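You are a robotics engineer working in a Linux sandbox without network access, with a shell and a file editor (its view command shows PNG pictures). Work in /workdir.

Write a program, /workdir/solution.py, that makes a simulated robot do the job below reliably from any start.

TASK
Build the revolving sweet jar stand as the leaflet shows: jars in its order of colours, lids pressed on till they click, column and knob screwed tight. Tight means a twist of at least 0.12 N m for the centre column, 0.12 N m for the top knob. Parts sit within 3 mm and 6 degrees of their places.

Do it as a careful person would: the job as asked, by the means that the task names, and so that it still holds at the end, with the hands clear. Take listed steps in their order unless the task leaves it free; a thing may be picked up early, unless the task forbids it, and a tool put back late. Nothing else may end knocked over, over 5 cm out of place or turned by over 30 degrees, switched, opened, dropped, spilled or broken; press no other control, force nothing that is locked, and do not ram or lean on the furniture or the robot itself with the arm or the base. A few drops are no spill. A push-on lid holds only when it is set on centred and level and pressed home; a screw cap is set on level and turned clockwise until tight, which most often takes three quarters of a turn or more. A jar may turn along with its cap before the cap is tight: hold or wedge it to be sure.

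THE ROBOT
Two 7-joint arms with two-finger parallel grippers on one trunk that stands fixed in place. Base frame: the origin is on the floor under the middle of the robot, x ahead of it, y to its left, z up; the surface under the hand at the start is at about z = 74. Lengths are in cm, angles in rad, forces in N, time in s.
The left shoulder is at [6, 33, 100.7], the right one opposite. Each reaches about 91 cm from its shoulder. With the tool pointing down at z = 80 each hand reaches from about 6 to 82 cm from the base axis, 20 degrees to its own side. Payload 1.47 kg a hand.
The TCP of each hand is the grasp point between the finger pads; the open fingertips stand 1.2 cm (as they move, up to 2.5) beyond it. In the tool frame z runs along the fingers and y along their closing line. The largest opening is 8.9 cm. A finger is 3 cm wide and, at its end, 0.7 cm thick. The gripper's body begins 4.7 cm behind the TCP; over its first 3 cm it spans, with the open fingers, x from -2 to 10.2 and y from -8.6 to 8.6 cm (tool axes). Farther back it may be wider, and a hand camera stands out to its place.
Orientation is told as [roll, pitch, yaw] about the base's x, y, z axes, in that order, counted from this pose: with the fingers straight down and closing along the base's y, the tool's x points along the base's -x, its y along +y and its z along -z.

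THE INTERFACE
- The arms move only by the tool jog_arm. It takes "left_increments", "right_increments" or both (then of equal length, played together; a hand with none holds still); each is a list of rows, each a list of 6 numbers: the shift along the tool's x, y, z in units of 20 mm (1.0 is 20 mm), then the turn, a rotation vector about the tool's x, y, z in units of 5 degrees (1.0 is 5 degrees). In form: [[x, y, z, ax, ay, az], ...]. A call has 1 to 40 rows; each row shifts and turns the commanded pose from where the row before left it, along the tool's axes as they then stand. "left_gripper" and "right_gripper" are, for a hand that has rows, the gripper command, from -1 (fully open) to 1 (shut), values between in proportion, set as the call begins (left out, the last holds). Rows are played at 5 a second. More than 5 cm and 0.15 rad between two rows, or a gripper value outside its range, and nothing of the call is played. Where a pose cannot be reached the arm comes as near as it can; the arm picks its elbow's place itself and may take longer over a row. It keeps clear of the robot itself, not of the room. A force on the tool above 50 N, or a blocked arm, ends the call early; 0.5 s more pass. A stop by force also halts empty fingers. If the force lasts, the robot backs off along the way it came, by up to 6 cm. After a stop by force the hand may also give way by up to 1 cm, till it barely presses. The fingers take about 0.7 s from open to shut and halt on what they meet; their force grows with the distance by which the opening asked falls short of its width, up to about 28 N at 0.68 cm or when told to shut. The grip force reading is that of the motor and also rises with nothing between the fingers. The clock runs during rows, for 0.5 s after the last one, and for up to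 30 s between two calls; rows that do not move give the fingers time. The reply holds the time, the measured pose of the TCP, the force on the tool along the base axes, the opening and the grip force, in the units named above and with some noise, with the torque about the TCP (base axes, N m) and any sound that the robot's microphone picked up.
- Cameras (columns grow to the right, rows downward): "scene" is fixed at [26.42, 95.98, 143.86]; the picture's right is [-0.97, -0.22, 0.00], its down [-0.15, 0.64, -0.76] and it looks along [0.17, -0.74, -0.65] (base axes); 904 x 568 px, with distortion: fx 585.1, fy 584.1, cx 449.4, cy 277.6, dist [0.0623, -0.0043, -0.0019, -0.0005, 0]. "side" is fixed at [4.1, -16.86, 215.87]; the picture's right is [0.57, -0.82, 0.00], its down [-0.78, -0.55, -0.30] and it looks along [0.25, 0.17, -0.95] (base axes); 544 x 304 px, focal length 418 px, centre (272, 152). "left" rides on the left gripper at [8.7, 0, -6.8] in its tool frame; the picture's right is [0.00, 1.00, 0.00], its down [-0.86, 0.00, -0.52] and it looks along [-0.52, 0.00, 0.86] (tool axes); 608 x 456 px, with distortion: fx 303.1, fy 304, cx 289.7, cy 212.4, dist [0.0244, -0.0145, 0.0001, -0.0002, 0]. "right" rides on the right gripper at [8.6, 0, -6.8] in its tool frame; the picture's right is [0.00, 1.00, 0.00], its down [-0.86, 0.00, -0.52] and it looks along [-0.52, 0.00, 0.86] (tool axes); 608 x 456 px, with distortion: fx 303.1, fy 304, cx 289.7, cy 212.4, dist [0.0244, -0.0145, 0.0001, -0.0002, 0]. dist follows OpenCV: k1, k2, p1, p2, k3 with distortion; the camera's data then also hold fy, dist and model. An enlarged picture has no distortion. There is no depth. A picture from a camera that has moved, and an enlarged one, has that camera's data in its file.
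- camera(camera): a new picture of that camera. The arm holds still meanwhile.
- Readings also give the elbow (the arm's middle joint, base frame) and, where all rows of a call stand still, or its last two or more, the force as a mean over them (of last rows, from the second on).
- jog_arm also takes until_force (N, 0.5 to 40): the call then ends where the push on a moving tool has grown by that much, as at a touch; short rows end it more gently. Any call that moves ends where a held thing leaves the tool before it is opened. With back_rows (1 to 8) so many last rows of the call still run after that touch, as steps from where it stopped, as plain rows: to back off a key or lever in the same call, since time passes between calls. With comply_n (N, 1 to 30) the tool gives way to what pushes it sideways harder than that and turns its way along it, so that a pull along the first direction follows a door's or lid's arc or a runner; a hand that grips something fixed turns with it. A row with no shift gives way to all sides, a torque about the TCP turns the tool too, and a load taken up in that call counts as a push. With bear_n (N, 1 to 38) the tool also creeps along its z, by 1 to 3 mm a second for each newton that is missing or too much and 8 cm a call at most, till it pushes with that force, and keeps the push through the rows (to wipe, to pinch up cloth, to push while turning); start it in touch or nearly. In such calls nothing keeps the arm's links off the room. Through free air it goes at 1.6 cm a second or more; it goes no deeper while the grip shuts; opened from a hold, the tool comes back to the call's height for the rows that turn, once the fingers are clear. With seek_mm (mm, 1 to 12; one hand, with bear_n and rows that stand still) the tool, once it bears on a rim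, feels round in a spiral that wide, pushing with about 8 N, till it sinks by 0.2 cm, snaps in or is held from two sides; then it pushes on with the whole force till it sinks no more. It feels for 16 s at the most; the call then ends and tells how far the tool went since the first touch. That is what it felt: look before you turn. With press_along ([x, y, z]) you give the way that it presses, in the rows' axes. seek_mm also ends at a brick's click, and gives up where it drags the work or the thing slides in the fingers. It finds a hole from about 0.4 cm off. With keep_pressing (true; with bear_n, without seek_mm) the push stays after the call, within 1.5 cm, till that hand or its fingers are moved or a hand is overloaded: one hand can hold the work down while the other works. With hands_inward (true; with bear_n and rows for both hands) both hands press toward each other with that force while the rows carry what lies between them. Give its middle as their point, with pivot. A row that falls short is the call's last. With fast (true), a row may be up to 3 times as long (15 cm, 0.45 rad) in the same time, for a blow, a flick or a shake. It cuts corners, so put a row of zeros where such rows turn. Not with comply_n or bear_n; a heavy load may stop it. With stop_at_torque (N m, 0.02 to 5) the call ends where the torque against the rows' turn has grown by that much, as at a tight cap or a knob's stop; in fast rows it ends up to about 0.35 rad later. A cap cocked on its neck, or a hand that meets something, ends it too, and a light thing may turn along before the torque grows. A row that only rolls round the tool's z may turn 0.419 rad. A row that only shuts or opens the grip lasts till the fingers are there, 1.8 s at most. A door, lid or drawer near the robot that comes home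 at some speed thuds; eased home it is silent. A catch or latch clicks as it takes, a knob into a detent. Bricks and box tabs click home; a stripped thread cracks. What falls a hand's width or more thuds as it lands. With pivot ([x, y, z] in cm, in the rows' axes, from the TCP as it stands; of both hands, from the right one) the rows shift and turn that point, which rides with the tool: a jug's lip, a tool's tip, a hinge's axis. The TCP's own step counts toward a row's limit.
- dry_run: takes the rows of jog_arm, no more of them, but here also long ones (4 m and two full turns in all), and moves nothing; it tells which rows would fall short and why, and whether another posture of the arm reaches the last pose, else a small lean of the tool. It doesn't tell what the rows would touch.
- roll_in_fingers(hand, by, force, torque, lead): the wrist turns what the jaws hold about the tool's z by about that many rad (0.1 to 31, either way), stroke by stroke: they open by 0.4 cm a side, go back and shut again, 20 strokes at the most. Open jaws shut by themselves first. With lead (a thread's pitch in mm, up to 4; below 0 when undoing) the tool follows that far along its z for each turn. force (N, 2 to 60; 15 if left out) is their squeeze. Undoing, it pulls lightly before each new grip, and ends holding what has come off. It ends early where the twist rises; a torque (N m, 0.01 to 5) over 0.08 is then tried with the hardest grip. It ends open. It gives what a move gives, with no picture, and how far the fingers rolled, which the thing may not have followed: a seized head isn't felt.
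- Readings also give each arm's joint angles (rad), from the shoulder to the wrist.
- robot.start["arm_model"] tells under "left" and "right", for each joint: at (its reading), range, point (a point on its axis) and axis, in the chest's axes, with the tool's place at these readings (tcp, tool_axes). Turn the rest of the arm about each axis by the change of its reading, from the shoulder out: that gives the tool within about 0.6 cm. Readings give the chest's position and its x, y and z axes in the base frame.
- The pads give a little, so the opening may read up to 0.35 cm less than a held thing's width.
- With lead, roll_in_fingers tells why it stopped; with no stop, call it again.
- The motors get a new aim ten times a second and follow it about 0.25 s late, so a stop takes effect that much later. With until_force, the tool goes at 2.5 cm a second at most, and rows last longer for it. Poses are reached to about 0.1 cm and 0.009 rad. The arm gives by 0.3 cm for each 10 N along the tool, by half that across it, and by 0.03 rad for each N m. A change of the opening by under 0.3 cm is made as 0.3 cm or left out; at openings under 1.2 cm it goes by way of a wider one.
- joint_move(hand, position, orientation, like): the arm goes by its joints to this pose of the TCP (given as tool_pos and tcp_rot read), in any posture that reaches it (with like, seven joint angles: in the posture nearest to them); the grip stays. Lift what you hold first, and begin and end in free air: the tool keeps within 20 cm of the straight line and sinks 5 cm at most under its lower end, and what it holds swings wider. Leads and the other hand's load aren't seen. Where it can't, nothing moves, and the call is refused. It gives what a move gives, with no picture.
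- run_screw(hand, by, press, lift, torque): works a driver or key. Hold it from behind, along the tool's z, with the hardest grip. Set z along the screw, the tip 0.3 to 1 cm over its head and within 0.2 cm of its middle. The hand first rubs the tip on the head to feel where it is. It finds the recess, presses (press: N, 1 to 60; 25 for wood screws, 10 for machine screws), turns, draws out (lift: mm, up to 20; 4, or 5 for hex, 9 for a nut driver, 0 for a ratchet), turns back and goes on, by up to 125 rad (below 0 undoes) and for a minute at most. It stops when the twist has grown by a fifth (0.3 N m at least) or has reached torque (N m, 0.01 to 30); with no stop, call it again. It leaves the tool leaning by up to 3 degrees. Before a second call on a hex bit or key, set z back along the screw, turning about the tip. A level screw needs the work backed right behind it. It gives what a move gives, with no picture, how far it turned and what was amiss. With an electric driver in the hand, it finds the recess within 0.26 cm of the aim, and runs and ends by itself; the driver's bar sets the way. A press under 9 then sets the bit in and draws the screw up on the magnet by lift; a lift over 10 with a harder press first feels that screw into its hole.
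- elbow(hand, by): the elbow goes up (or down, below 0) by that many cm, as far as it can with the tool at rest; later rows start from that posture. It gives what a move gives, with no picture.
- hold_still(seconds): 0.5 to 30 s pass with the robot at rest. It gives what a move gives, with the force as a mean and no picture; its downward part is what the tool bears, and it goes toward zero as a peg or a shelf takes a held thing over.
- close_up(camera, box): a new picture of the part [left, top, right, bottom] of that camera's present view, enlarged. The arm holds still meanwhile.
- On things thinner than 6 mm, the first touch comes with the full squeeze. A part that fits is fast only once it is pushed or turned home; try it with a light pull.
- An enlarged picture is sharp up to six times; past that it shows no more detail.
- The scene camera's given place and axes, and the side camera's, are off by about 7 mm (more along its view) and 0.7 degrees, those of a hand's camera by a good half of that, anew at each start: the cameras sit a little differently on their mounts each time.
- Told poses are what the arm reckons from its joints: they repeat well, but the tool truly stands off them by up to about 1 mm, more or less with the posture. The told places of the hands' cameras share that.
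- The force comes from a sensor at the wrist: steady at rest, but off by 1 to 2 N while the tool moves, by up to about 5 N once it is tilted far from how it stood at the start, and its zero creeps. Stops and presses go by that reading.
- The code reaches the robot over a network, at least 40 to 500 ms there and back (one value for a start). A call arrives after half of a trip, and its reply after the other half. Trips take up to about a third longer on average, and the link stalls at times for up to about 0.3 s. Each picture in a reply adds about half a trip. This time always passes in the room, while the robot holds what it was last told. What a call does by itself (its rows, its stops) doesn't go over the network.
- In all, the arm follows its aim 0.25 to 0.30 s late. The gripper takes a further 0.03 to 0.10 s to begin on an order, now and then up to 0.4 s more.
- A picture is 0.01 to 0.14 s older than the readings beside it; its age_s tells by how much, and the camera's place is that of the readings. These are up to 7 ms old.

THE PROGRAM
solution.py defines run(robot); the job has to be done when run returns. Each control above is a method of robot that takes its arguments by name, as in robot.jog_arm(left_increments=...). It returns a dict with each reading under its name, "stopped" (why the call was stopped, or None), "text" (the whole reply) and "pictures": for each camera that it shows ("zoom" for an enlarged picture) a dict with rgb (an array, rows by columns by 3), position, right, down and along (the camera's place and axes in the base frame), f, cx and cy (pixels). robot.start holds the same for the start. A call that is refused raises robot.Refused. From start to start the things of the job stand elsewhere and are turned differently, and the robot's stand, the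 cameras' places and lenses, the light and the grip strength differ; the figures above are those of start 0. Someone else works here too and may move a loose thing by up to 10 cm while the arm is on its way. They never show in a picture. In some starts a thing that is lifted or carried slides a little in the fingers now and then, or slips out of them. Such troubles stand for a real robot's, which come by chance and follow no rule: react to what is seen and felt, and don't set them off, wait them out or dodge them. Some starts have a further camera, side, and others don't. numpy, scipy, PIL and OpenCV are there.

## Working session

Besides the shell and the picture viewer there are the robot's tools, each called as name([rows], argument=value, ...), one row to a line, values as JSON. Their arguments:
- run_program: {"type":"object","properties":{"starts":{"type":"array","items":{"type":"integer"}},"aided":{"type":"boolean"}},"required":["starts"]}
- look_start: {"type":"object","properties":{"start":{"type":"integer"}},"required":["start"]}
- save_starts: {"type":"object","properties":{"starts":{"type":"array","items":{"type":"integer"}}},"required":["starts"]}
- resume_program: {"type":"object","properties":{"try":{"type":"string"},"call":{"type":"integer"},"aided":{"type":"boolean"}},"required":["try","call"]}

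Start 0 reads:
time_s: 0.0
left_tool_pos: [47.72, 23.95, 100.04]
left_tcp_rot: [0.002, 0.0, 0.0]
left_force: [0.0, 0.0, 0.0]
left_ft_torque: [0.0, 0.0, 0.0]
left_finger_gap: 8.88
left_finger_force: 0.0
left_joint angles: [1.574, -0.504, -1.155, 2.096, -0.48, 1.297, -2.532]
left_elbow: [10.88, 45.3, 127.41]
right_tool_pos: [43.42, -16.04, 106.06]
right_tcp_rot: [-0.002, -0.002, 0.0]
right_force: [0.0, 0.0, 0.0]
right_ft_torque: [0.0, 0.0, 0.0]
right_finger_gap: 8.88
right_finger_force: 0.0
right_joint angles: [1.491, -0.403, -0.88, 2.005, -0.312, 1.41, -2.44]
right_elbow: [9.31, -41.68, 128.99]
chest position: [-0.02, -0.04, 100.7]
chest axes: [[1.0, -0.0002, 0.0], [0.0002, 1.0, 0.0], [0.0, 0.0, 1.0]]
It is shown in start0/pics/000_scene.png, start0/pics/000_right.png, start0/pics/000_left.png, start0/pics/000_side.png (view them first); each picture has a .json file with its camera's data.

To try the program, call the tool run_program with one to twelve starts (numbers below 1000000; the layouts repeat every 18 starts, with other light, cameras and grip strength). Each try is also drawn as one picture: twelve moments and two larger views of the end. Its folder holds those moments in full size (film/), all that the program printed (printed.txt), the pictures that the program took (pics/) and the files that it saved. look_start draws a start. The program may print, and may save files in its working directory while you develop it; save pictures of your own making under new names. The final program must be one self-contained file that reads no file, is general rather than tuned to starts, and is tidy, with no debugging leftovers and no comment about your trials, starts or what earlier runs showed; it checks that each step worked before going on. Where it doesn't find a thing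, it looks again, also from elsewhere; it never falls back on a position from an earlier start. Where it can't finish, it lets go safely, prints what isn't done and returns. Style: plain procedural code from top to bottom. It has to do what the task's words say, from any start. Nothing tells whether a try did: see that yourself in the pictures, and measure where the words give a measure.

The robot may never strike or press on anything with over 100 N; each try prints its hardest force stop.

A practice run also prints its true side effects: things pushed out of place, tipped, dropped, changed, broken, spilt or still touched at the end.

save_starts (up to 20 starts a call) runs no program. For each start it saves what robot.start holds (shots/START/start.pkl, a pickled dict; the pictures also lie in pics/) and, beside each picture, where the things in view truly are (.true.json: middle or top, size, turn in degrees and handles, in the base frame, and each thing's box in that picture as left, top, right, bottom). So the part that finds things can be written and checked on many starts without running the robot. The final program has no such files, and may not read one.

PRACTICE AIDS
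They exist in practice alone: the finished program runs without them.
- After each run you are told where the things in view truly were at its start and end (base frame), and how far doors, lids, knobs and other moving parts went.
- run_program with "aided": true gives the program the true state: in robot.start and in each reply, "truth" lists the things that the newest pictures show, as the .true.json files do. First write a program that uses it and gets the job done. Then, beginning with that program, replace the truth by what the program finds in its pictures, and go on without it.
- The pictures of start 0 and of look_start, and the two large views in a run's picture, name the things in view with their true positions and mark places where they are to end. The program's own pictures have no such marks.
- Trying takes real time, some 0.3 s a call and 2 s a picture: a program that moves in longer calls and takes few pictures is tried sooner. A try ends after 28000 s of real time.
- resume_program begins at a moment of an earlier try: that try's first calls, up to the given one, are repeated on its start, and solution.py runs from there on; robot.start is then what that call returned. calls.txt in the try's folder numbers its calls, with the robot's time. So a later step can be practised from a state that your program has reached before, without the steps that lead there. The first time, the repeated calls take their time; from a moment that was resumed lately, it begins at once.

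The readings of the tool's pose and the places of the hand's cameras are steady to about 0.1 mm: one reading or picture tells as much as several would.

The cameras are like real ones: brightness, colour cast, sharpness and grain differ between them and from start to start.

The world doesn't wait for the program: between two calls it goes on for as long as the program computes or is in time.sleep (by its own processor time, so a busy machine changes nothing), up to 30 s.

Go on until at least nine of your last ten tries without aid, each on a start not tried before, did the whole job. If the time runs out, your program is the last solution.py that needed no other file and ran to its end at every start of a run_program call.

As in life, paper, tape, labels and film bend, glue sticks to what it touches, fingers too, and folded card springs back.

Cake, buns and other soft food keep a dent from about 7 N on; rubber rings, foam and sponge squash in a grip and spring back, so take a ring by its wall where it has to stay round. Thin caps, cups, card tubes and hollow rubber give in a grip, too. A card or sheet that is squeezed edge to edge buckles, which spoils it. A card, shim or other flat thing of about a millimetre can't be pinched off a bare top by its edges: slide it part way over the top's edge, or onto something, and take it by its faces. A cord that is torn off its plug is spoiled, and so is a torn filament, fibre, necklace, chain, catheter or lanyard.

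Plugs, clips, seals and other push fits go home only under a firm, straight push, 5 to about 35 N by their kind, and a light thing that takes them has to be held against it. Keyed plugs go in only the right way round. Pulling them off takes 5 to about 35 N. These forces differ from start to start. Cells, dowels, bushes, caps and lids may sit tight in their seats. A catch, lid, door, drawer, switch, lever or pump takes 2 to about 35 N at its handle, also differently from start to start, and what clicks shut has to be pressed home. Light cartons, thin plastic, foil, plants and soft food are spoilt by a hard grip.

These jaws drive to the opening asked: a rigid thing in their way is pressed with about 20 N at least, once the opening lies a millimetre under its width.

```bash
cd /workdir; ls -laR . | head -50; cat start0/pics/*.json | head -150; nproc; free -g; python3 -c "import cv2,scipy,numpy;print(cv2.__version__,scipy.__version__,numpy.__version__)"
```

```text
.:
total 16
drwxr-xr-x  4 agent agent 4096 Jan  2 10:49 .
drwxr-xr-x 22 root  root  4096 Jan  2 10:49 ..
drwxr-xr-x  2 agent agent 4096 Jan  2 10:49 pics
drwxr-xr-x  3 agent agent 4096 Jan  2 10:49 start0

./pics:
total 8
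drwxr-xr-x 2 agent agent 4096 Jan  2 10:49 .
drwxr-xr-x 4 agent agent 4096 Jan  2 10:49 ..

./start0:
total 12
drwxr-xr-x 3 agent agent 4096 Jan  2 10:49 .
drwxr-xr-x 4 agent agent 4096 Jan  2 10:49 ..
drwxr-xr-x 2 agent agent 4096 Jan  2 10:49 pics

./start0/pics:
total 1832
drwxr-xr-x 2 agent agent   4096 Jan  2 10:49 .
drwxr-xr-x 3 agent agent   4096 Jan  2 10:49 ..
-rw-r--r-- 1 agent agent    269 Jan  1  1970 000_left.json
-rw-r--r-- 1 agent agent 367591 Jan  1  1970 000_left.png
-rw-r--r-- 1 agent agent    274 Jan  1  1970 000_right.json
-rw-r--r-- 1 agent agent 373412 Jan  1  1970 000_right.png
-rw-r--r-- 1 agent agent    277 Jan  1  1970 000_scene.json
-rw-r--r-- 1 agent agent 811103 Jan  1  1970 000_scene.png
-rw-r--r-- 1 agent agent    193 Jan  1  1970 000_side.json
-rw-r--r-- 1 agent agent 288620 Jan  1  1970 000_side.png
{"position": [39.02, 24.03, 106.78], "right": [0.0013, 1.0, 0.0008], "down": [0.856, -0.0015, 0.5169], "along": [0.5169, 0.0001, -0.856], "f": 303.1, "cx": 289.7, "cy": 212.4, "fy": 304.0, "dist": [0.0244, -0.0145, 0.0001, -0.0002, 0], "model": "radial", "age_s": 0.07}{"position": [34.82, -16.02, 112.82], "right": [0.0007, 1.0, -0.0022], "down": [0.8555, 0.0006, 0.5178], "along": [0.5179, -0.0023, -0.8555], "f": 303.1, "cx": 289.7, "cy": 212.4, "fy": 304.0, "dist": [0.0244, -0.0145, 0.0001, -0.0002, 0], "model": "radial", "age_s": 0.077}{"position": [26.42, 95.98, 143.86], "right": [-0.9749, -0.2226, 0.0], "down": [-0.1456, 0.6378, -0.7563], "along": [0.1683, -0.7373, -0.6542], "f": 585.1, "cx": 449.4, "cy": 277.6, "fy": 584.1, "dist": [0.0623, -0.0043, -0.0019, -0.0005, 0], "model": "radial", "age_s": 0.074}{"position": [4.1, -16.86, 215.87], "right": [0.5743, -0.8186, 0.0], "down": [-0.7797, -0.547, -0.3046], "along": [0.2494, 0.175, -0.9525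], "f": 417.6, "cx": 272.0, "cy": 152.0, "age_s": 0.068}2
               total        used        free      shared  buff/cache   available
Mem:               3           0           3           0           0           3
Swap:              0           0           0
4.12.0 1.16.1 2.3.5
```

View /workdir/start0/pics/000_scene.png

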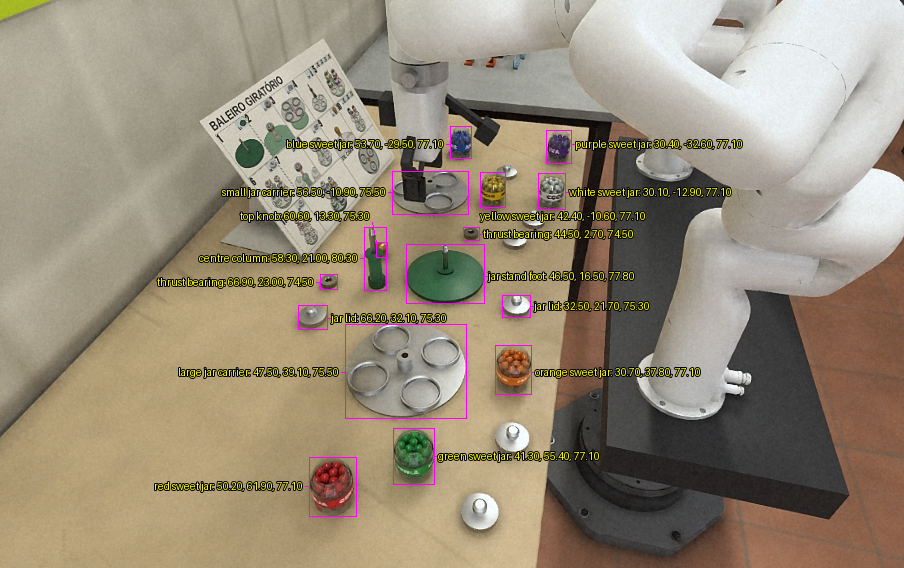

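View /workdir/start0/pics/000_right.png

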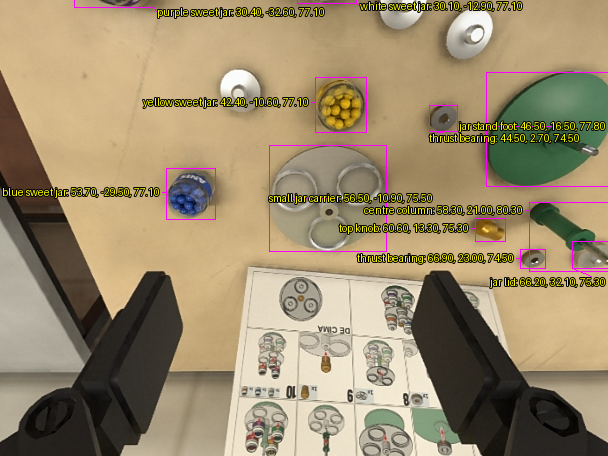

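View /workdir/start0/pics/000_left.png

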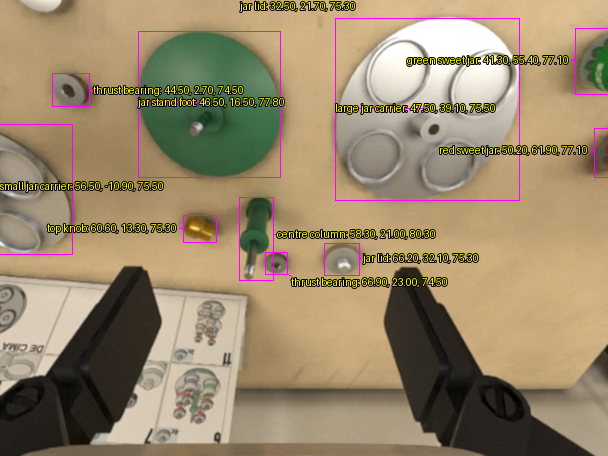

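View /workdir/start0/pics/000_side.png

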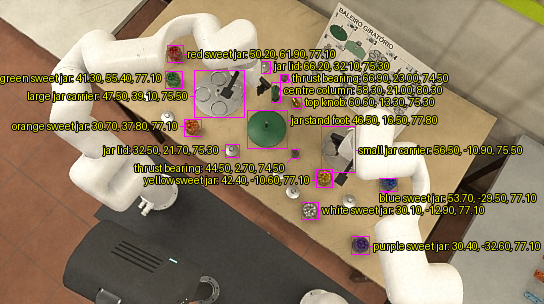

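save_starts(starts=[0,1,2,3,4,5,6,7,8,9,10,11,12,13,14,15,16,17])

```text
shots/0: start.pkl, pics/000_scene.true.json, pics/000_right.true.json, pics/000_left.true.json, pics/000_side.true.json
shots/1: start.pkl, pics/000_scene.true.json, pics/000_right.true.json, pics/000_left.true.json, pics/000_side.true.json
shots/2: start.pkl, pics/000_scene.true.json, pics/000_right.true.json, pics/000_left.true.json, pics/000_side.true.json
shots/3: start.pkl, pics/000_scene.true.json, pics/000_right.true.json, pics/000_left.true.json, pics/000_side.true.json
shots/4: start.pkl, pics/000_scene.true.json, pics/000_right.true.json, pics/000_left.true.json, pics/000_side.true.json
shots/5: start.pkl, pics/000_scene.true.json, pics/000_right.true.json, pics/000_left.true.json, pics/000_side.true.json
shots/6: start.pkl, pics/000_scene.true.json, pics/000_right.true.json, pics/000_left.true.json, pics/000_side.true.json
shots/7: start.pkl, pics/000_scene.true.json, pics/000_right.true.json, pics/000_left.true.json, pics/000_side.true.json
shots/8: start.pkl, pics/000_scene.true.json, pics/000_right.true.json, pics/000_left.true.json, pics/000_side.true.json
shots/9: start.pkl, pics/000_scene.true.json, pics/000_right.true.json, pics/000_left.true.json, pics/000_side.true.json
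shots/10: start.pkl, pics/000_scene.true.json, pics/000_right.true.json, pics/000_left.true.json, pics/000_side.true.json
shots/11: start.pkl, pics/000_scene.true.json, pics/000_right.true.json, pics/000_left.true.json, pics/000_side.true.json
shots/12: start.pkl, pics/000_scene.true.json, pics/000_right.true.json, pics/000_left.true.json, pics/000_side.true.json
shots/13: start.pkl, pics/000_scene.true.json, pics/000_right.true.json, pics/000_left.true.json, pics/000_side.true.json
shots/14: start.pkl, pics/000_scene.true.json, pics/000_right.true.json, pics/000_left.true.json, pics/000_side.true.json
shots/15: start.pkl, pics/000_scene.true.json, pics/000_right.true.json, pics/000_left.true.json, pics/000_side.true.json
shots/16: start.pkl, pics/000_scene.true.json, pics/000_right.true.json, pics/000_left.true.json, pics/000_side.true.json
shots/17: start.pkl, pics/000_scene.true.json, pics/000_right.true.json, pics/000_left.true.json, pics/000_side.true.json
```

```bash
cd /workdir; ls -R shots/0 shots/1; cat shots/0/pics/000_scene.true.json; echo; cat shots/0/pics/000_side.true.json | head -50; python3 -c "
import pickle
d=pickle.load(open('shots/0/start.pkl','rb'))
for k,v in d.items():
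    if k!='pictures': print(k,':',v)
for k,v in d['pictures'].items(): print(k,{a:(b.shape if a=='rgb' else b) for a,b in v.items()})
"
```

```text
shots/0:
pics
start.pkl

shots/0/pics:
000_left.json
000_left.png
000_left.true.json
000_right.json
000_right.png
000_right.true.json
000_scene.json
000_scene.png
000_scene.true.json
000_side.json
000_side.png
000_side.true.json

shots/1:
pics
start.pkl

shots/1/pics:
000_left.json
000_left.png
000_left.true.json
000_right.json
000_right.png
000_right.true.json
000_scene.json
000_scene.png
000_scene.true.json
000_side.json
000_side.png
000_side.true.json
{"time_s": 0.0, "things": [{"name": "jar stand foot", "centre": [46.5, 16.5, 77.8], "size": [14.4, 14.4, 7.6], "yaw": -102.0, "tilt": 0, "foot_top_z": [74.0, 81.6], "box": [406, 244, 484, 303]}, {"name": "thrust bearing", "centre": [66.9, 23.0, 74.5], "size": [3.0, 3.0, 1.0], "yaw": -74.0, "tilt": 0, "foot_top_z": [74.0, 75.0], "box": [320, 274, 337, 289]}, {"name": "large jar carrier", "centre": [47.5, 39.1, 75.5], "size": [18.8, 18.8, 3.0], "yaw": -96.0, "tilt": 0, "foot_top_z": [74.0, 77.0], "box": [345, 324, 466, 418]}, {"name": "red sweet jar", "centre": [50.2, 61.9, 77.1], "size": [5.2, 5.2, 6.2], "yaw": 146.0, "tilt": 0, "foot_top_z": [74.0, 80.2], "box": [309, 457, 356, 516]}, {"name": "yellow sweet jar", "centre": [42.4, -10.6, 77.1], "size": [5.2, 5.2, 6.2], "yaw": -84.0, "tilt": 0, "foot_top_z": [74.0, 80.2], "box": [480, 172, 505, 207]}, {"name": "green sweet jar", "centre": [41.3, 55.4, 77.1], "size": [5.2, 5.2, 6.2], "yaw": 166.0, "tilt": 0, "foot_top_z": [74.0, 80.2], "box": [393, 428, 434, 484]}, {"name": "purple sweet jar", "centre": [30.4, -32.6, 77.1], "size": [5.2, 5.2, 6.2], "yaw": 35.0, "tilt": 0, "foot_top_z": [74.0, 80.2], "box": [546, 130, 571, 163]},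 {"name": "thrust bearing", "centre": [44.5, 2.7, 74.5], "size": [3.0, 3.0, 1.0], "yaw": 79.0, "tilt": 0, "foot_top_z": [74.0, 75.0], "box": [463, 227, 479, 240]}, {"name": "small jar carrier", "centre": [56.5, -10.9, 75.5], "size": [17.0, 17.0, 3.0], "yaw": 96.0, "tilt": 0, "foot_top_z": [74.0, 77.0], "box": [392, 171, 468, 214]}, {"name": "orange sweet jar", "centre": [30.7, 37.8, 77.1], "size": [5.2, 5.2, 6.2], "yaw": -112.0, "tilt": 0, "foot_top_z": [74.0, 80.2], "box": [495, 345, 531, 394]}, {"name": "blue sweet jar", "centre": [53.7, -29.5, 77.1], "size": [5.2, 5.2, 6.2], "yaw": -105.0, "tilt": 0, "foot_top_z": [74.0, 80.2], "box": [450, 126, 471, 158]}, {"name": "white sweet jar", "centre": [30.1, -12.9, 77.1], "size": [5.2, 5.2, 6.2], "yaw": -152.0, "tilt": 0, "foot_top_z": [74.0, 80.2], "box": [538, 173, 565, 209]}, {"name": "centre column", "centre": [58.3, 21.0, 80.3], "size": [3.2, 3.2, 12.6], "yaw": -90.0, "tilt": 0, "foot_top_z": [74.0, 86.6], "box": [364, 227, 386, 290]}, {"name": "top knob", "centre": [60.6, 13.3, 75.3], "size": [2.8, 2.7, 3.5], "yaw": -28.0, "tilt": 90, "foot_top_z": [74.0, 76.7], "box": [376, 242, 387, 257]}, {"name": "jar lid", "centre": [66.2, 32.1, 75.3], "size": [4.7, 4.7, 2.6], "yaw": -67.0, "tilt": 0, "foot_top_z": [74.0, 76.6], "box": [298, 305, 327, 329]}, {"name": "jar lid", "centre": [32.5, 21.7, 75.3], "size": [4.7, 4.7, 2.6], "yaw": 115.0, "tilt": 0, "foot_top_z": [74.0, 76.6], "box": [502, 295, 530, 317]}]}
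{"time_s": 0.0, "things": [{"name": "jar stand foot", "centre": [46.5, 16.5, 77.8], "size": [14.4, 14.4, 7.6], "yaw": -102.0, "tilt": 0, "foot_top_z": [74.0, 81.6], "box": [247, 110, 287, 148]}, {"name": "thrust bearing", "centre": [66.9, 23.0, 74.5], "size": [3.0, 3.0, 1.0], "yaw": -74.0, "tilt": 0, "foot_top_z": [74.0, 75.0], "box": [280, 74, 288, 82]}, {"name": "large jar carrier", "centre": [47.5, 39.1, 75.5], "size": [18.8, 18.8, 3.0], "yaw": -96.0, "tilt": 0, "foot_top_z": [74.0, 77.0], "box": [194, 70, 244, 117]}, {"name": "red sweet jar", "centre": [50.2, 61.9, 77.1], "size": [5.2, 5.2, 6.2], "yaw": 146.0, "tilt": 0, "foot_top_z": [74.0, 80.2], "box": [167, 45, 183, 62]}, {"name": "yellow sweet jar", "centre": [42.4, -10.6, 77.1], "size": [5.2, 5.2, 6.2], "yaw": -84.0, "tilt": 0, "foot_top_z": [74.0, 80.2], "box": [316, 169, 332, 187]}, {"name": "green sweet jar", "centre": [41.3, 55.4, 77.1], "size": [5.2, 5.2, 6.2], "yaw": 166.0, "tilt": 0, "foot_top_z": [74.0, 80.2], "box": [165, 71, 182, 88]}, {"name": "purple sweet jar", "centre": [30.4, -32.6, 77.1], "size": [5.2, 5.2, 6.2], "yaw": 35.0, "tilt": 0, "foot_top_z": [74.0, 80.2], "box": [351, 236, 369, 254]}, {"name": "thrust bearing", "centre": [44.5, 2.7, 74.5], "size": [3.0, 3.0, 1.0], "yaw": 79.0, "tilt": 0, "foot_top_z": [74.0, 75.0], "box": [291, 149, 299, 158]}, {"name": "small jar carrier", "centre": [56.5, -10.9, 75.5], "size": [17.0, 17.0, 3.0], "yaw": 96.0, "tilt": 0, "foot_top_z": [74.0, 77.0], "box": [321, 126, 355, 172]}, {"name": "orange sweet jar", "centre": [30.7, 37.8, 77.1], "size": [5.2, 5.2, 6.2], "yaw": -112.0, "tilt": 0, "foot_top_z": [74.0, 80.2], "box": [184, 119, 201, 136]}, {"name": "blue sweet jar", "centre": [53.7, -29.5, 77.1], "size": [5.2, 5.2, 6.2], "yaw": -105.0, "tilt": 0, "foot_top_z":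 [74.0, 80.2], "box": [379, 178, 397, 191]}, {"name": "white sweet jar", "centre": [30.1, -12.9, 77.1], "size": [5.2, 5.2, 6.2], "yaw": -152.0, "tilt": 0, "foot_top_z": [74.0, 80.2], "box": [301, 202, 318, 219]}, {"name": "centre column", "centre": [58.3, 21.0, 80.3], "size": [3.2, 3.2, 12.6], "yaw": -90.0, "tilt": 0, "foot_top_z": [74.0, 86.6], "box": [271, 82, 280, 102]}, {"name": "top knob", "centre": [60.6, 13.3, 75.3], "size": [2.8, 2.7, 3.5], "yaw": -28.0, "tilt": 90, "foot_top_z": [74.0, 76.7], "box": [291, 97, 301, 108]}, {"name": "jar lid", "centre": [66.2, 32.1, 75.3], "size": [4.7, 4.7, 2.6], "yaw": -67.0, "tilt": 0, "foot_top_z": [74.0, 76.6], "box": [261, 61, 270, 73]}, {"name": "jar lid", "centre": [32.5, 21.7, 75.3], "size": [4.7, 4.7, 2.6], "yaw": 115.0, "tilt": 0, "foot_top_z": [74.0, 76.6], "box": [225, 144, 239, 157]}]}stopped : None
text : time_s: 0.0
left_tool_pos: [47.72, 23.95, 100.04]
left_tcp_rot: [0.002, 0.0, 0.0]
left_force: [0.0, 0.0, 0.0]
left_ft_torque: [0.0, 0.0, 0.0]
left_finger_gap: 8.88
left_finger_force: 0.0
left_joint angles: [1.574, -0.504, -1.155, 2.096, -0.48, 1.297, -2.532]
left_elbow: [10.88, 45.3, 127.41]
right_tool_pos: [43.42, -16.04, 106.06]
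right_tcp_rot: [-0.002, -0.002, 0.0]
right_force: [0.0, 0.0, 0.0]
right_ft_torque: [0.0, 0.0, 0.0]
right_finger_gap: 8.88
right_finger_force: 0.0
right_joint angles: [1.491, -0.403, -0.88, 2.005, -0.312, 1.41, -2.44]
right_elbow: [9.31, -41.68, 128.99]
chest position: [-0.02, -0.04, 100.7]
chest axes: [[1.0, -0.0002, 0.0], [0.0002, 1.0, 0.0], [0.0, 0.0, 1.0]]
time_s : 0.0
left_tool_pos : [47.72, 23.95, 100.04]
left_tcp_rot : [0.002, 0.0, 0.0]
left_force : [0.0, 0.0, 0.0]
left_ft_torque : [0.0, 0.0, 0.0]
left_finger_gap : 8.88
left_finger_force : 0.0
left_joint angles : [1.574, -0.504, -1.155, 2.096, -0.48, 1.297, -2.532]
left_elbow : [10.88, 45.3, 127.41]
right_tool_pos : [43.42, -16.04, 106.06]
right_tcp_rot : [-0.002, -0.002, 0.0]
right_force : [0.0, 0.0, 0.0]
right_ft_torque : [0.0, 0.0, 0.0]
right_finger_gap : 8.88
right_finger_force : 0.0
right_joint angles : [1.491, -0.403, -0.88, 2.005, -0.312, 1.41, -2.44]
right_elbow : [9.31, -41.68, 128.99]
chest position : [-0.02, -0.04, 100.7]
chest axes : [[1.0, -0.0002, 0.0], [0.0002, 1.0, 0.0], [0.0, 0.0, 1.0]]
arm_model : {'left': {'at': [1.57481, -0.50492, -1.15611, 2.09684, -0.47909, 1.29695, -2.53212], 'range': [[-3.05433, 3.05433], [-2.02458, 2.05949], [-3.05433, 3.05433], [-0.05236, 3.15905], [-3.05433, 3.05433], [-1.65806, 3.10669], [-3.05433, 3.05433]], 'point': [[6.0, 33.0, 0.0], [6.0, 33.0, 0.0], [6.06, 47.17, 25.64], [10.85, 45.3, 26.67], [41.46, 28.29, 24.02], [41.46, 28.29, 24.02], [47.69, 23.94, 14.31]], 'axis': [[0.0, 0.0, -1.0], [1.0, -0.004, 0.0], [-0.0019, -0.4837, -0.8752], [0.4061, 0.7994, -0.4427], [-0.7893, 0.551, 0.2709], [0.5727, 0.8198, 0.0012], [-0.0004, -0.0012, 1.0]], 'slides': [False, False, False, False, False, False, False], 'tcp': [47.7, 23.96, -0.67], 'tool_axes': [[-1.0, 0.0003, -0.0004],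 [0.0003, 1.0, 0.0012], [0.0004, 0.0012, -1.0]]}, 'right': {'at': [1.49016, -0.40247, -0.88052, 2.00469, -0.31329, 1.40988, -2.43927], 'range': [[-3.05433, 3.05433], [-2.02458, 2.05949], [-3.05433, 3.05433], [-0.05236, 3.15905], [-3.05433, 3.05433], [-1.65806, 3.10669], [-3.05433, 3.05433]], 'point': [[6.0, -33.0, 0.0], [6.0, -33.0, 0.0], [5.08, -44.44, 26.96], [9.36, -41.7, 28.27], [37.6, -20.9, 30.05], [37.6, -20.9, 30.05], [43.41, -16.01, 20.35]], 'axis': [[0.0, 0.0, 1.0], [-0.9968, 0.0805, 0.0], [-0.0315, -0.3905, 0.9201], [-0.5776, 0.7584, 0.302], [0.7534, 0.6377, -0.1605], [-0.6463, 0.7631, -0.0022], [0.0012, -0.0018, -1.0]], 'slides': [False, False, False, False, False, False, False], 'tcp': [43.43, -16.04, 5.37], 'tool_axes': [[-1.0, -0.0004, -0.0012], [-0.0004, 1.0, -0.0018], [0.0012, -0.0018, -1.0]]}}
scene {'position': array([ 26.42,  95.98, 143.86]), 'right': array([-0.9749, -0.2226,  0.    ]), 'down': array([-0.1456,  0.6378, -0.7563]), 'along': array([ 0.1683, -0.7373, -0.6542]), 'f': 585.1, 'cx': 449.4, 'cy': 277.6, 'fy': 584.1, 'dist': array([ 0.0623, -0.0043, -0.0019, -0.0005,  0.    ]), 'model': 'radial', 'age_s': 0.074, 'rgb': (568, 904, 3)}
right {'position': array([ 34.82, -16.02, 112.82]), 'right': array([ 7.0e-04,  1.0e+00, -2.2e-03]), 'down': array([8.555e-01, 6.000e-04, 5.178e-01]), 'along': array([ 0.5179, -0.0023, -0.8555]), 'f': 303.1, 'cx': 289.7, 'cy': 212.4, 'fy': 304.0, 'dist': array([ 0.0244, -0.0145,  0.0001, -0.0002,  0.    ]), 'model': 'radial', 'age_s': 0.077, 'rgb': (456, 608, 3)}
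left {'position': array([ 39.02,  24.03, 106.78]), 'right': array([1.3e-03, 1.0e+00, 8.0e-04]), 'down': array([ 0.856 , -0.0015,  0.5169]), 'along': array([ 5.169e-01,  1.000e-04, -8.560e-01]), 'f': 303.1, 'cx': 289.7, 'cy': 212.4, 'fy': 304.0, 'dist': array([ 0.0244, -0.0145,  0.0001, -0.0002,  0.    ]), 'model': 'radial', 'age_s': 0.07, 'rgb': (456, 608, 3)}
side {'position': array([  4.1 , -16.86, 215.87]), 'right': array([ 0.5743, -0.8186,  0.    ]), 'down': array([-0.7797, -0.547 , -0.3046]), 'along': array([ 0.2494,  0.175 , -0.9525]), 'f': 417.6, 'cx': 272.0, 'cy': 152.0, 'age_s': 0.068, 'rgb': (304, 544, 3)}
```

```bash
cd /workdir; python3 -c "
import pickle,json,glob
import numpy as np, cv2
for s in range(18):
    d=pickle.load(open(f'shots/{s}/start.pkl','rb'))
    print('==',s,d['left_tool_pos'],d['left_tcp_rot'],d['right_tool_pos'],d['right_tcp_rot'],d['chest position'],[ (k,v['rgb'].shape,v['f'],v['position'].tolist()) for k,v in d['pictures'].items()])
    T={}
    for f in glob.glob(f'shots/{s}/pics/*.true.json'):
        for t in json.load(open(f))['things']:
            T[(t['name'],tuple(t['centre']))]=t
    for k in sorted(T): 
        t=T[k]; print('   ',t['name'],t['centre'],t['size'],t['yaw'],t['tilt'],t['foot_top_z'], {a:b for a,b in t.items() if a not in ('name','centre','size','yaw','tilt','foot_top_z','box')})
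" > layouts.txt; head -130 layouts.txt
```

```text
== 0 [47.72, 23.95, 100.04] [0.002, 0.0, 0.0] [43.42, -16.04, 106.06] [-0.002, -0.002, 0.0] [-0.02, -0.04, 100.7] [('scene', (568, 904, 3), 585.1, [26.42, 95.98, 143.86]), ('right', (456, 608, 3), 303.1, [34.82, -16.02, 112.82]), ('left', (456, 608, 3), 303.1, [39.02, 24.03, 106.78]), ('side', (304, 544, 3), 417.6, [4.1, -16.86, 215.87])]
    blue sweet jar [53.7, -29.5, 77.1] [5.2, 5.2, 6.2] -105.0 0 [74.0, 80.2] {}
    centre column [58.3, 21.0, 80.3] [3.2, 3.2, 12.6] -90.0 0 [74.0, 86.6] {}
    green sweet jar [41.3, 55.4, 77.1] [5.2, 5.2, 6.2] 166.0 0 [74.0, 80.2] {}
    jar lid [32.5, 21.7, 75.3] [4.7, 4.7, 2.6] 115.0 0 [74.0, 76.6] {}
    jar lid [66.2, 32.1, 75.3] [4.7, 4.7, 2.6] -67.0 0 [74.0, 76.6] {}
    jar stand foot [46.5, 16.5, 77.8] [14.4, 14.4, 7.6] -102.0 0 [74.0, 81.6] {}
    large jar carrier [47.5, 39.1, 75.5] [18.8, 18.8, 3.0] -96.0 0 [74.0, 77.0] {}
    orange sweet jar [30.7, 37.8, 77.1] [5.2, 5.2, 6.2] -112.0 0 [74.0, 80.2] {}
    purple sweet jar [30.4, -32.6, 77.1] [5.2, 5.2, 6.2] 35.0 0 [74.0, 80.2] {}
    red sweet jar [50.2, 61.9, 77.1] [5.2, 5.2, 6.2] 146.0 0 [74.0, 80.2] {}
    small jar carrier [56.5, -10.9, 75.5] [17.0, 17.0, 3.0] 96.0 0 [74.0, 77.0] {}
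    thrust bearing [44.5, 2.7, 74.5] [3.0, 3.0, 1.0] 79.0 0 [74.0, 75.0] {}
    thrust bearing [66.9, 23.0, 74.5] [3.0, 3.0, 1.0] -74.0 0 [74.0, 75.0] {}
    top knob [60.6, 13.3, 75.3] [2.8, 2.7, 3.5] -28.0 90 [74.0, 76.7] {}
    white sweet jar [30.1, -12.9, 77.1] [5.2, 5.2, 6.2] -152.0 0 [74.0, 80.2] {}
    yellow sweet jar [42.4, -10.6, 77.1] [5.2, 5.2, 6.2] -84.0 0 [74.0, 80.2] {}
== 1 [40.94, 21.6, 107.42] [0.002, 0.005, 0.002] [37.66, -10.71, 109.6] [0.0, 0.0, 0.0] [0.02, -0.0, 100.7] [('scene', (568, 904, 3), 765.1, [-18.09, 126.38, 166.17]), ('right', (456, 608, 3), 303.1, [29.06, -10.7, 116.36]), ('left', (456, 608, 3), 303.1, [32.3, 21.65, 114.21]), ('side', (304, 544, 3), 274.7, [17.58, 34.16, 192.4])]
    blue sweet jar [31.1, -21.4, 77.1] [5.2, 5.2, 6.2] -91.0 0 [74.0, 80.2] {}
    centre column [55.1, 21.0, 75.6] [3.2, 3.2, 12.6] 74.0 90 [74.0, 77.2] {}
    green sweet jar [28.1, 49.2, 77.1] [5.2, 5.2, 6.2] -69.0 0 [74.0, 80.2] {}
    jar lid [26.4, 39.6, 75.3] [4.7, 4.7, 2.6] 20.0 0 [74.0, 76.6] {}
    jar lid [65.1, 63.3, 75.3] [4.7, 4.7, 2.6] 121.0 0 [74.0, 76.6] {}
    jar stand foot [40.1, 21.6, 77.8] [14.4, 14.4, 7.6] -93.0 0 [74.0, 81.6] {}
    large jar carrier [43.8, 46.4, 75.5] [18.8, 18.8, 3.0] -89.0 0 [74.0, 77.0] {}
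    orange sweet jar [36.8, 61.8, 77.1] [5.2, 5.2, 6.2] -47.0 0 [74.0, 80.2] {}
    purple sweet jar [44.7, -17.0, 77.1] [5.2, 5.2, 6.2] 156.0 0 [74.0, 80.2] {}
    red sweet jar [26.0, 75.2, 77.1] [5.2, 5.2, 6.2] 38.0 0 [74.0, 80.2] {}
    small jar carrier [46.2, -0.5, 75.5] [17.0, 17.0, 3.0] -86.0 0 [74.0, 77.0] {}
    thrust bearing [55.7, -13.2, 74.5] [3.0, 3.0, 1.0] 59.0 0 [74.0, 75.0] {}
    thrust bearing [64.7, 35.5, 74.5] [3.0, 3.0, 1.0] 47.0 0 [74.0, 75.0] {}
    top knob [61.4, -5.5, 75.3] [2.8, 2.7, 3.5] 26.0 90 [74.0, 76.7] {}
    white sweet jar [45.0, -26.9, 77.1] [5.2, 5.2, 6.2] 75.0 0 [74.0, 80.2] {}
    yellow sweet jar [28.0, -5.1, 77.1] [5.2, 5.2, 6.2] -88.0 0 [74.0, 80.2] {}
== 2 [53.59, 32.61, 102.45] [0.0, -0.001, 0.0] [43.57, -15.63, 99.54] [0.0, 0.0, 0.0] [-0.01, -0.01, 100.69] [('scene', (568, 904, 3), 542.2, [63.0, -49.37, 167.84]), ('right', (456, 608, 3), 303.1, [34.95, -15.62, 106.33]), ('left', (456, 608, 3), 303.1, [44.9, 32.69, 109.19]), ('side', (304, 544, 3), 368.7, [25.92, 37.62, 194.95])]
    blue sweet jar [44.0, -11.1, 77.1] [5.2, 5.2, 6.2] 72.0 0 [74.0, 80.2] {}
    centre column [70.6, 14.6, 75.6] [3.2, 3.2, 12.6] -136.0 90 [74.0, 77.2] {}
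    green sweet jar [45.2, 51.2, 77.1] [5.2, 5.2, 6.2] -175.0 0 [74.0, 80.2] {}
    jar lid [41.0, 35.5, 75.3] [4.7, 4.7, 2.6] -116.0 0 [74.0, 76.6] {}
    jar lid [43.2, 64.5, 75.3] [4.7, 4.7, 2.6] 27.0 0 [74.0, 76.6] {}
    jar stand foot [56.0, 21.6, 77.8] [14.4, 14.4, 7.6] -91.0 0 [74.0, 81.6] {}
    large jar carrier [60.0, 45.0, 75.5] [18.8, 18.8, 3.0] -89.0 0 [74.0, 77.0] {}
    orange sweet jar [52.8, 76.0, 77.1] [5.2, 5.2, 6.2] -64.0 0 [74.0, 80.2] {}
    purple sweet jar [43.3, -20.4, 77.1] [5.2, 5.2, 6.2] 42.0 0 [74.0, 80.2] {}
    red sweet jar [55.3, 62.9, 77.1] [5.2, 5.2, 6.2] -13.0 0 [74.0, 80.2] {}
    small jar carrier [65.1, -5.8, 75.5] [17.0, 17.0, 3.0] -56.0 0 [74.0, 77.0] {}
    thrust bearing [63.6, 59.1, 74.5] [3.0, 3.0, 1.0] 68.0 0 [74.0, 75.0] {}
    thrust bearing [77.8, 40.1, 74.5] [3.0, 3.0, 1.0] 34.0 0 [74.0, 75.0] {}
    top knob [48.6, -2.3, 75.3] [2.8, 2.7, 3.5] 30.0 90 [74.0, 76.7] {}
    white sweet jar [71.3, -26.6, 77.1] [5.2, 5.2, 6.2] 142.0 0 [74.0, 80.2] {}
    yellow sweet jar [40.8, -2.9, 77.1] [5.2, 5.2, 6.2] -91.0 0 [74.0, 80.2] {}
== 3 [38.27, 26.02, 106.36] [0.003, -0.004, 0.001] [38.07, -9.18, 107.76] [0.0, -0.002, -0.003] [0.02, -0.01, 100.69] [('scene', (568, 904, 3), 602.4, [76.76, -34.63, 164.04]), ('right', (456, 608, 3), 303.1, [29.49, -9.1, 114.53]), ('left', (456, 608, 3), 303.1, [29.57, 26.04, 113.1]), ('side', (304, 544, 3), 417.6, [7.94, 27.41, 216.28])]
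    blue sweet jar [45.4, -17.6, 77.1] [5.2, 5.2, 6.2] -81.0 0 [74.0, 80.2] {}
    centre column [66.8, 29.9, 75.6] [3.2, 3.2, 12.6] -149.0 90 [74.0, 77.2] {}
    green sweet jar [43.1, 60.2, 77.1] [5.2, 5.2, 6.2] 17.0 0 [74.0, 80.2] {}
    jar lid [34.8, 32.7, 75.3] [4.7, 4.7, 2.6] 120.0 0 [74.0, 76.6] {}
    jar lid [77.6, 48.4, 75.3] [4.7, 4.7, 2.6] 106.0 0 [74.0, 76.6] {}
    jar stand foot [47.9, 17.0, 77.8] [14.4, 14.4, 7.6] -92.0 0 [74.0, 81.6] {}
    large jar carrier [49.2, 40.0, 75.5] [18.8, 18.8, 3.0] -90.0 0 [74.0, 77.0] {}
    orange sweet jar [34.7, 47.3, 77.1] [5.2, 5.2, 6.2] -16.0 0 [74.0, 80.2] {}
    purple sweet jar [38.0, -21.2, 77.1] [5.2, 5.2, 6.2] 96.0 0 [74.0, 80.2] {}
    red sweet jar [55.2, 58.2, 77.1] [5.2, 5.2, 6.2] 35.0 0 [74.0, 80.2] {}
    small jar carrier [49.6, -0.9, 75.5] [17.0, 17.0, 3.0] -88.0 0 [74.0, 77.0] {}
    thrust bearing [66.5, 3.9, 74.5] [3.0, 3.0, 1.0] 127.0 0 [74.0, 75.0] {}
    thrust bearing [71.0, 39.3, 74.5] [3.0, 3.0, 1.0] 33.0 0 [74.0, 75.0] {}
    top knob [66.9, 19.0, 75.3] [2.8, 2.7, 3.5] -11.0 90 [74.0, 76.7] {}
    white sweet jar [47.1, -26.3, 77.1] [5.2, 5.2, 6.2] 139.0 0 [74.0, 80.2] {}
    yellow sweet jar [35.8, -0.6, 77.1] [5.2, 5.2, 6.2] -92.0 0 [74.0, 80.2] {}
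== 4 [48.22, 35.43, 100.3] [0.0, 0.0, 0.0] [46.22, -2.4, 100.16] [0.0, 0.0, 0.0] [-0.0, 0.02, 100.68] [('scene', (568, 904, 3), 596.7, [78.89, -11.72, 169.0]), ('right', (456, 608, 3), 303.1, [37.62, -2.4, 106.9]), ('left', (456, 608, 3), 303.1, [39.54, 35.52, 107.04]), ('side', (304, 544, 3), 281.7, [12.03, 4.36, 183.1])]
    blue sweet jar [62.1, -5.0, 77.1] [5.2, 5.2, 6.2] 57.0 0 [74.0, 80.2] {}
    centre column [59.5, 43.5, 75.6] [3.2, 3.2, 12.6] -48.0 90 [74.0, 77.2] {}
    green sweet jar [25.4, 59.0, 77.1] [5.2, 5.2, 6.2] -87.0 0 [74.0, 80.2] {}
    jar lid [35.5, 67.6, 75.3] [4.7, 4.7, 2.6] 94.0 0 [74.0, 76.6] {}
    jar lid [64.8, 55.6, 75.3] [4.7, 4.7, 2.6] 9.0 0 [74.0, 76.6] {}
    jar stand foot [41.1, 25.2, 77.8] [14.4, 14.4, 7.6] -56.0 0 [74.0, 81.6] {}
    large jar carrier [43.3, 48.5, 75.5] [18.8, 18.8, 3.0] -90.0 0 [74.0, 77.0] {}
    orange sweet jar [27.4, 50.5, 77.1] [5.2, 5.2, 6.2] -94.0 0 [74.0, 80.2] {}
    purple sweet jar [27.5, -15.6, 77.1] [5.2, 5.2, 6.2] -33.0 0 [74.0, 80.2] {}
    red sweet jar [46.3, 63.0, 77.1] [5.2, 5.2, 6.2] 28.0 0 [74.0, 80.2] {}
    small jar carrier [41.1, 0.5, 75.5] [17.0, 17.0, 3.0] -89.0 0 [74.0, 77.0] {}
    thrust bearing [53.1, 64.5, 74.5] [3.0, 3.0, 1.0] -168.0 0 [74.0, 75.0] {}
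    thrust bearing [57.2, 13.8, 74.5] [3.0, 3.0, 1.0] 39.0 0 [74.0, 75.0] {}
    top knob [25.9, 30.6, 75.3] [2.8, 2.7, 3.5] -59.0 90 [74.0, 76.7] {}
    white sweet jar [39.7, -22.5, 77.1] [5.2, 5.2, 6.2] 99.0 0 [74.0, 80.2] {}
    yellow sweet jar [23.9, 10.4, 77.1] [5.2, 5.2, 6.2] 28.0 0 [74.0, 80.2] {}
== 5 [46.28, 32.9, 105.26] [0.002, 0.0, -0.002] [37.03, -12.92, 107.66] [0.0, 0.0, -0.002] [-0.01, -0.0, 100.69] [('scene', (568, 904, 3), 508.0, [79.16, 89.07, 161.3]), ('right', (456, 608, 3), 303.1, [28.42, -12.88, 114.45]), ('left', (456, 608, 3), 303.1, [37.83, 33.02, 111.62]), ('side', (304, 544, 3), 373.2, [31.01, 13.11, 189.94])]
    blue sweet jar [41.2, -12.6, 77.1] [5.2, 5.2, 6.2] 85.0 0 [74.0, 80.2] {}
    centre column [71.3, 23.9, 75.6] [3.2, 3.2, 12.6] 108.0 90 [74.0, 77.2] {}
    green sweet jar [49.3, 73.4, 77.1] [5.2, 5.2, 6.2] 2.0 0 [74.0, 80.2] {}
    jar lid [37.5, 38.0, 75.3] [4.7, 4.7, 2.6] -20.0 0 [74.0, 76.6] {}
    jar lid [42.2, 68.8, 75.3] [4.7, 4.7, 2.6] -166.0 0 [74.0, 76.6] {}
    jar stand foot [54.8, 28.7, 77.8] [14.4, 14.4, 7.6] -105.0 0 [74.0, 81.6] {}
    large jar carrier [58.3, 48.5, 75.5] [18.8, 18.8, 3.0] -90.0 0 [74.0, 77.0] {}
    orange sweet jar [40.0, 46.3, 77.1] [5.2, 5.2, 6.2] -35.0 0 [74.0, 80.2] {}
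    purple sweet jar [48.1, 5.6, 77.1] [5.2, 5.2, 6.2] 104.0 0 [74.0, 80.2] {}
    red sweet jar [79.1, 55.0, 77.1] [5.2, 5.2, 6.2] 24.0 0 [74.0, 80.2] {}
    small jar carrier [64.3, 1.7, 75.5] [17.0, 17.0, 3.0] -108.0 0 [74.0, 77.0] {}
    thrust bearing [67.9, -12.4, 74.5] [3.0, 3.0, 1.0] -166.0 0 [74.0, 75.0] {}
    thrust bearing [71.8, 37.5, 74.5] [3.0, 3.0, 1.0] -162.0 0 [74.0, 75.0] {}
    top knob [71.3, 46.8, 75.3] [2.8, 2.7, 3.5] -5.0 90 [74.0, 76.7] {}
    white sweet jar [45.0, -21.6, 77.1] [5.2, 5.2, 6.2] 172.0 0 [74.0, 80.2] {}
    yellow sweet jar [54.8, -27.6, 77.1] [5.2, 5.2, 6.2] 168.0 0 [74.0, 80.2] {}
== 6 [39.64, 23.85, 107.91] [0.0, 0.0, -0.002] [37.63, -10.85, 106.78] [-0.002, 0.0, 0.002] [-0.01, 0.02, 100.71] [('scene', (568, 904, 3), 559.4, [76.62, -29.71, 171.78]), ('right', (456, 608, 3), 303.1, [29.03, -10.85, 113.54]), ('left', (456, 608, 3), 303.1, [30.97, 23.96, 114.65]), ('side', (304, 544, 3), 417.6, [3.78, 19.83, 189.88])]
    blue sweet jar [28.8, -16.2, 77.1] [5.2, 5.2, 6.2] -33.0 0 [74.0, 80.2] {}
    centre column [56.9, 21.1, 75.6] [3.2, 3.2, 12.6] 169.0 90 [74.0, 77.2] {}
    green sweet jar [35.4, 56.4, 77.1] [5.2, 5.2, 6.2] 77.0 0 [74.0, 80.2] {}
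    jar lid [27.1, 26.7, 75.3] [4.7, 4.7, 2.6] 141.0 0 [74.0, 76.6] {}
    jar lid [30.5, 66.6, 75.3] [4.7, 4.7, 2.6] 178.0 0 [74.0, 76.6] {}
    jar stand foot [41.3, 18.5, 77.8] [14.4, 14.4, 7.6] 90.0 0 [74.0, 81.6] {}
    large jar carrier [42.4, 37.2, 75.5] [18.8, 18.8, 3.0] -91.0 0 [74.0, 77.0] {}
    orange sweet jar [26.5, 37.9, 77.1] [5.2, 5.2, 6.2] -147.0 0 [74.0, 80.2] {}
    purple sweet jar [39.6, -32.9, 77.1] [5.2, 5.2, 6.2] -31.0 0 [74.0, 80.2] {}
    red sweet jar [47.2, 62.0, 77.1] [5.2, 5.2, 6.2] 19.0 0 [74.0, 80.2] {}
    small jar carrier [43.9, -11.4, 75.5] [17.0, 17.0, 3.0] -2.0 0 [74.0, 77.0] {}
    thrust bearing [45.6, 4.9, 74.5] [3.0, 3.0, 1.0] -39.0 0 [74.0, 75.0] {}
    thrust bearing [53.9, 11.7, 74.5] [3.0, 3.0, 1.0] -175.0 0 [74.0, 75.0] {}
    top knob [62.5, 34.1, 75.3] [2.8, 2.7, 3.5] -28.0 90 [74.0, 76.7] {}
    white sweet jar [53.4, -31.6, 77.1] [5.2, 5.2, 6.2] 93.0 0 [74.0, 80.2] {}
    yellow sweet jar [25.8, -6.5, 77.1] [5.2, 5.2, 6.2] -139.0 0 [74.0, 80.2] {}
== 7 [43.6, 15.45, 102.29] [0.0, 0.0, 0.0] [43.69, -22.13, 108.31] [0.002, 0.0, -0.002] [0.01, -0.0, 100.72] [('scene', (568, 904, 3), 651.6, [8.46, 87.98, 155.76]), ('right', (456, 608, 3), 303.1, [35.08, -22.12, 115.09]), ('left', (456, 608, 3), 303.1, [34.94, 15.54, 109.04]), ('side', (304, 544, 3), 417.6, [-9.2, 24.69, 223.26])]
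    blue sweet jar [56.9, -27.9, 77.1] [5.2, 5.2, 6.2] 154.0 0 [74.0, 80.2] {}
    centre column [60.8, 19.8, 75.6] [3.2, 3.2, 12.6] 3.0 90 [74.0, 77.2] {}
    green sweet jar [57.8, 44.4, 77.1] [5.2, 5.2, 6.2] -173.0 0 [74.0, 80.2] {}
    jar lid [23.3, 26.4, 75.3] [4.7, 4.7, 2.6] -101.0 0 [74.0, 76.6] {}
    jar lid [44.0, 56.0, 75.3] [4.7, 4.7, 2.6] -105.0 0 [74.0, 76.6] {}
    jar stand foot [41.8, 12.3, 77.8] [14.4, 14.4, 7.6] -68.0 0 [74.0, 81.6] {}
    large jar carrier [41.1, 36.1, 75.5] [18.8, 18.8, 3.0] -94.0 0 [74.0, 77.0] {}
    orange sweet jar [26.0, 41.2, 77.1] [5.2, 5.2, 6.2] 1.0 0 [74.0, 80.2] {}
    purple sweet jar [26.6, -23.2, 77.1] [5.2, 5.2, 6.2] 162.0 0 [74.0, 80.2] {}
    red sweet jar [35.6, 59.9, 77.1] [5.2, 5.2, 6.2] 137.0 0 [74.0, 80.2] {}
```

```bash
cd /workdir; mkdir -p v; python3 -c "
import pickle,json,glob
import numpy as np, cv2
for g in range(3):
  ims=[]
  for s in range(g*6,g*6+6):
    d=pickle.load(open(f'shots/{s}/start.pkl','rb'))
    im=d['pictures']['scene']['rgb'][:,:,::-1].copy()
    im=cv2.resize(im,(904,568))
    cv2.putText(im,str(s),(10,30),0,1,(0,0,255),2)
    ims.append(im)
  cv2.imwrite(f'v/scenes{g}.png',np.vstack([np.hstack(ims[i:i+2]) for i in (0,2,4)]))
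"
```

```text
(no output)
```

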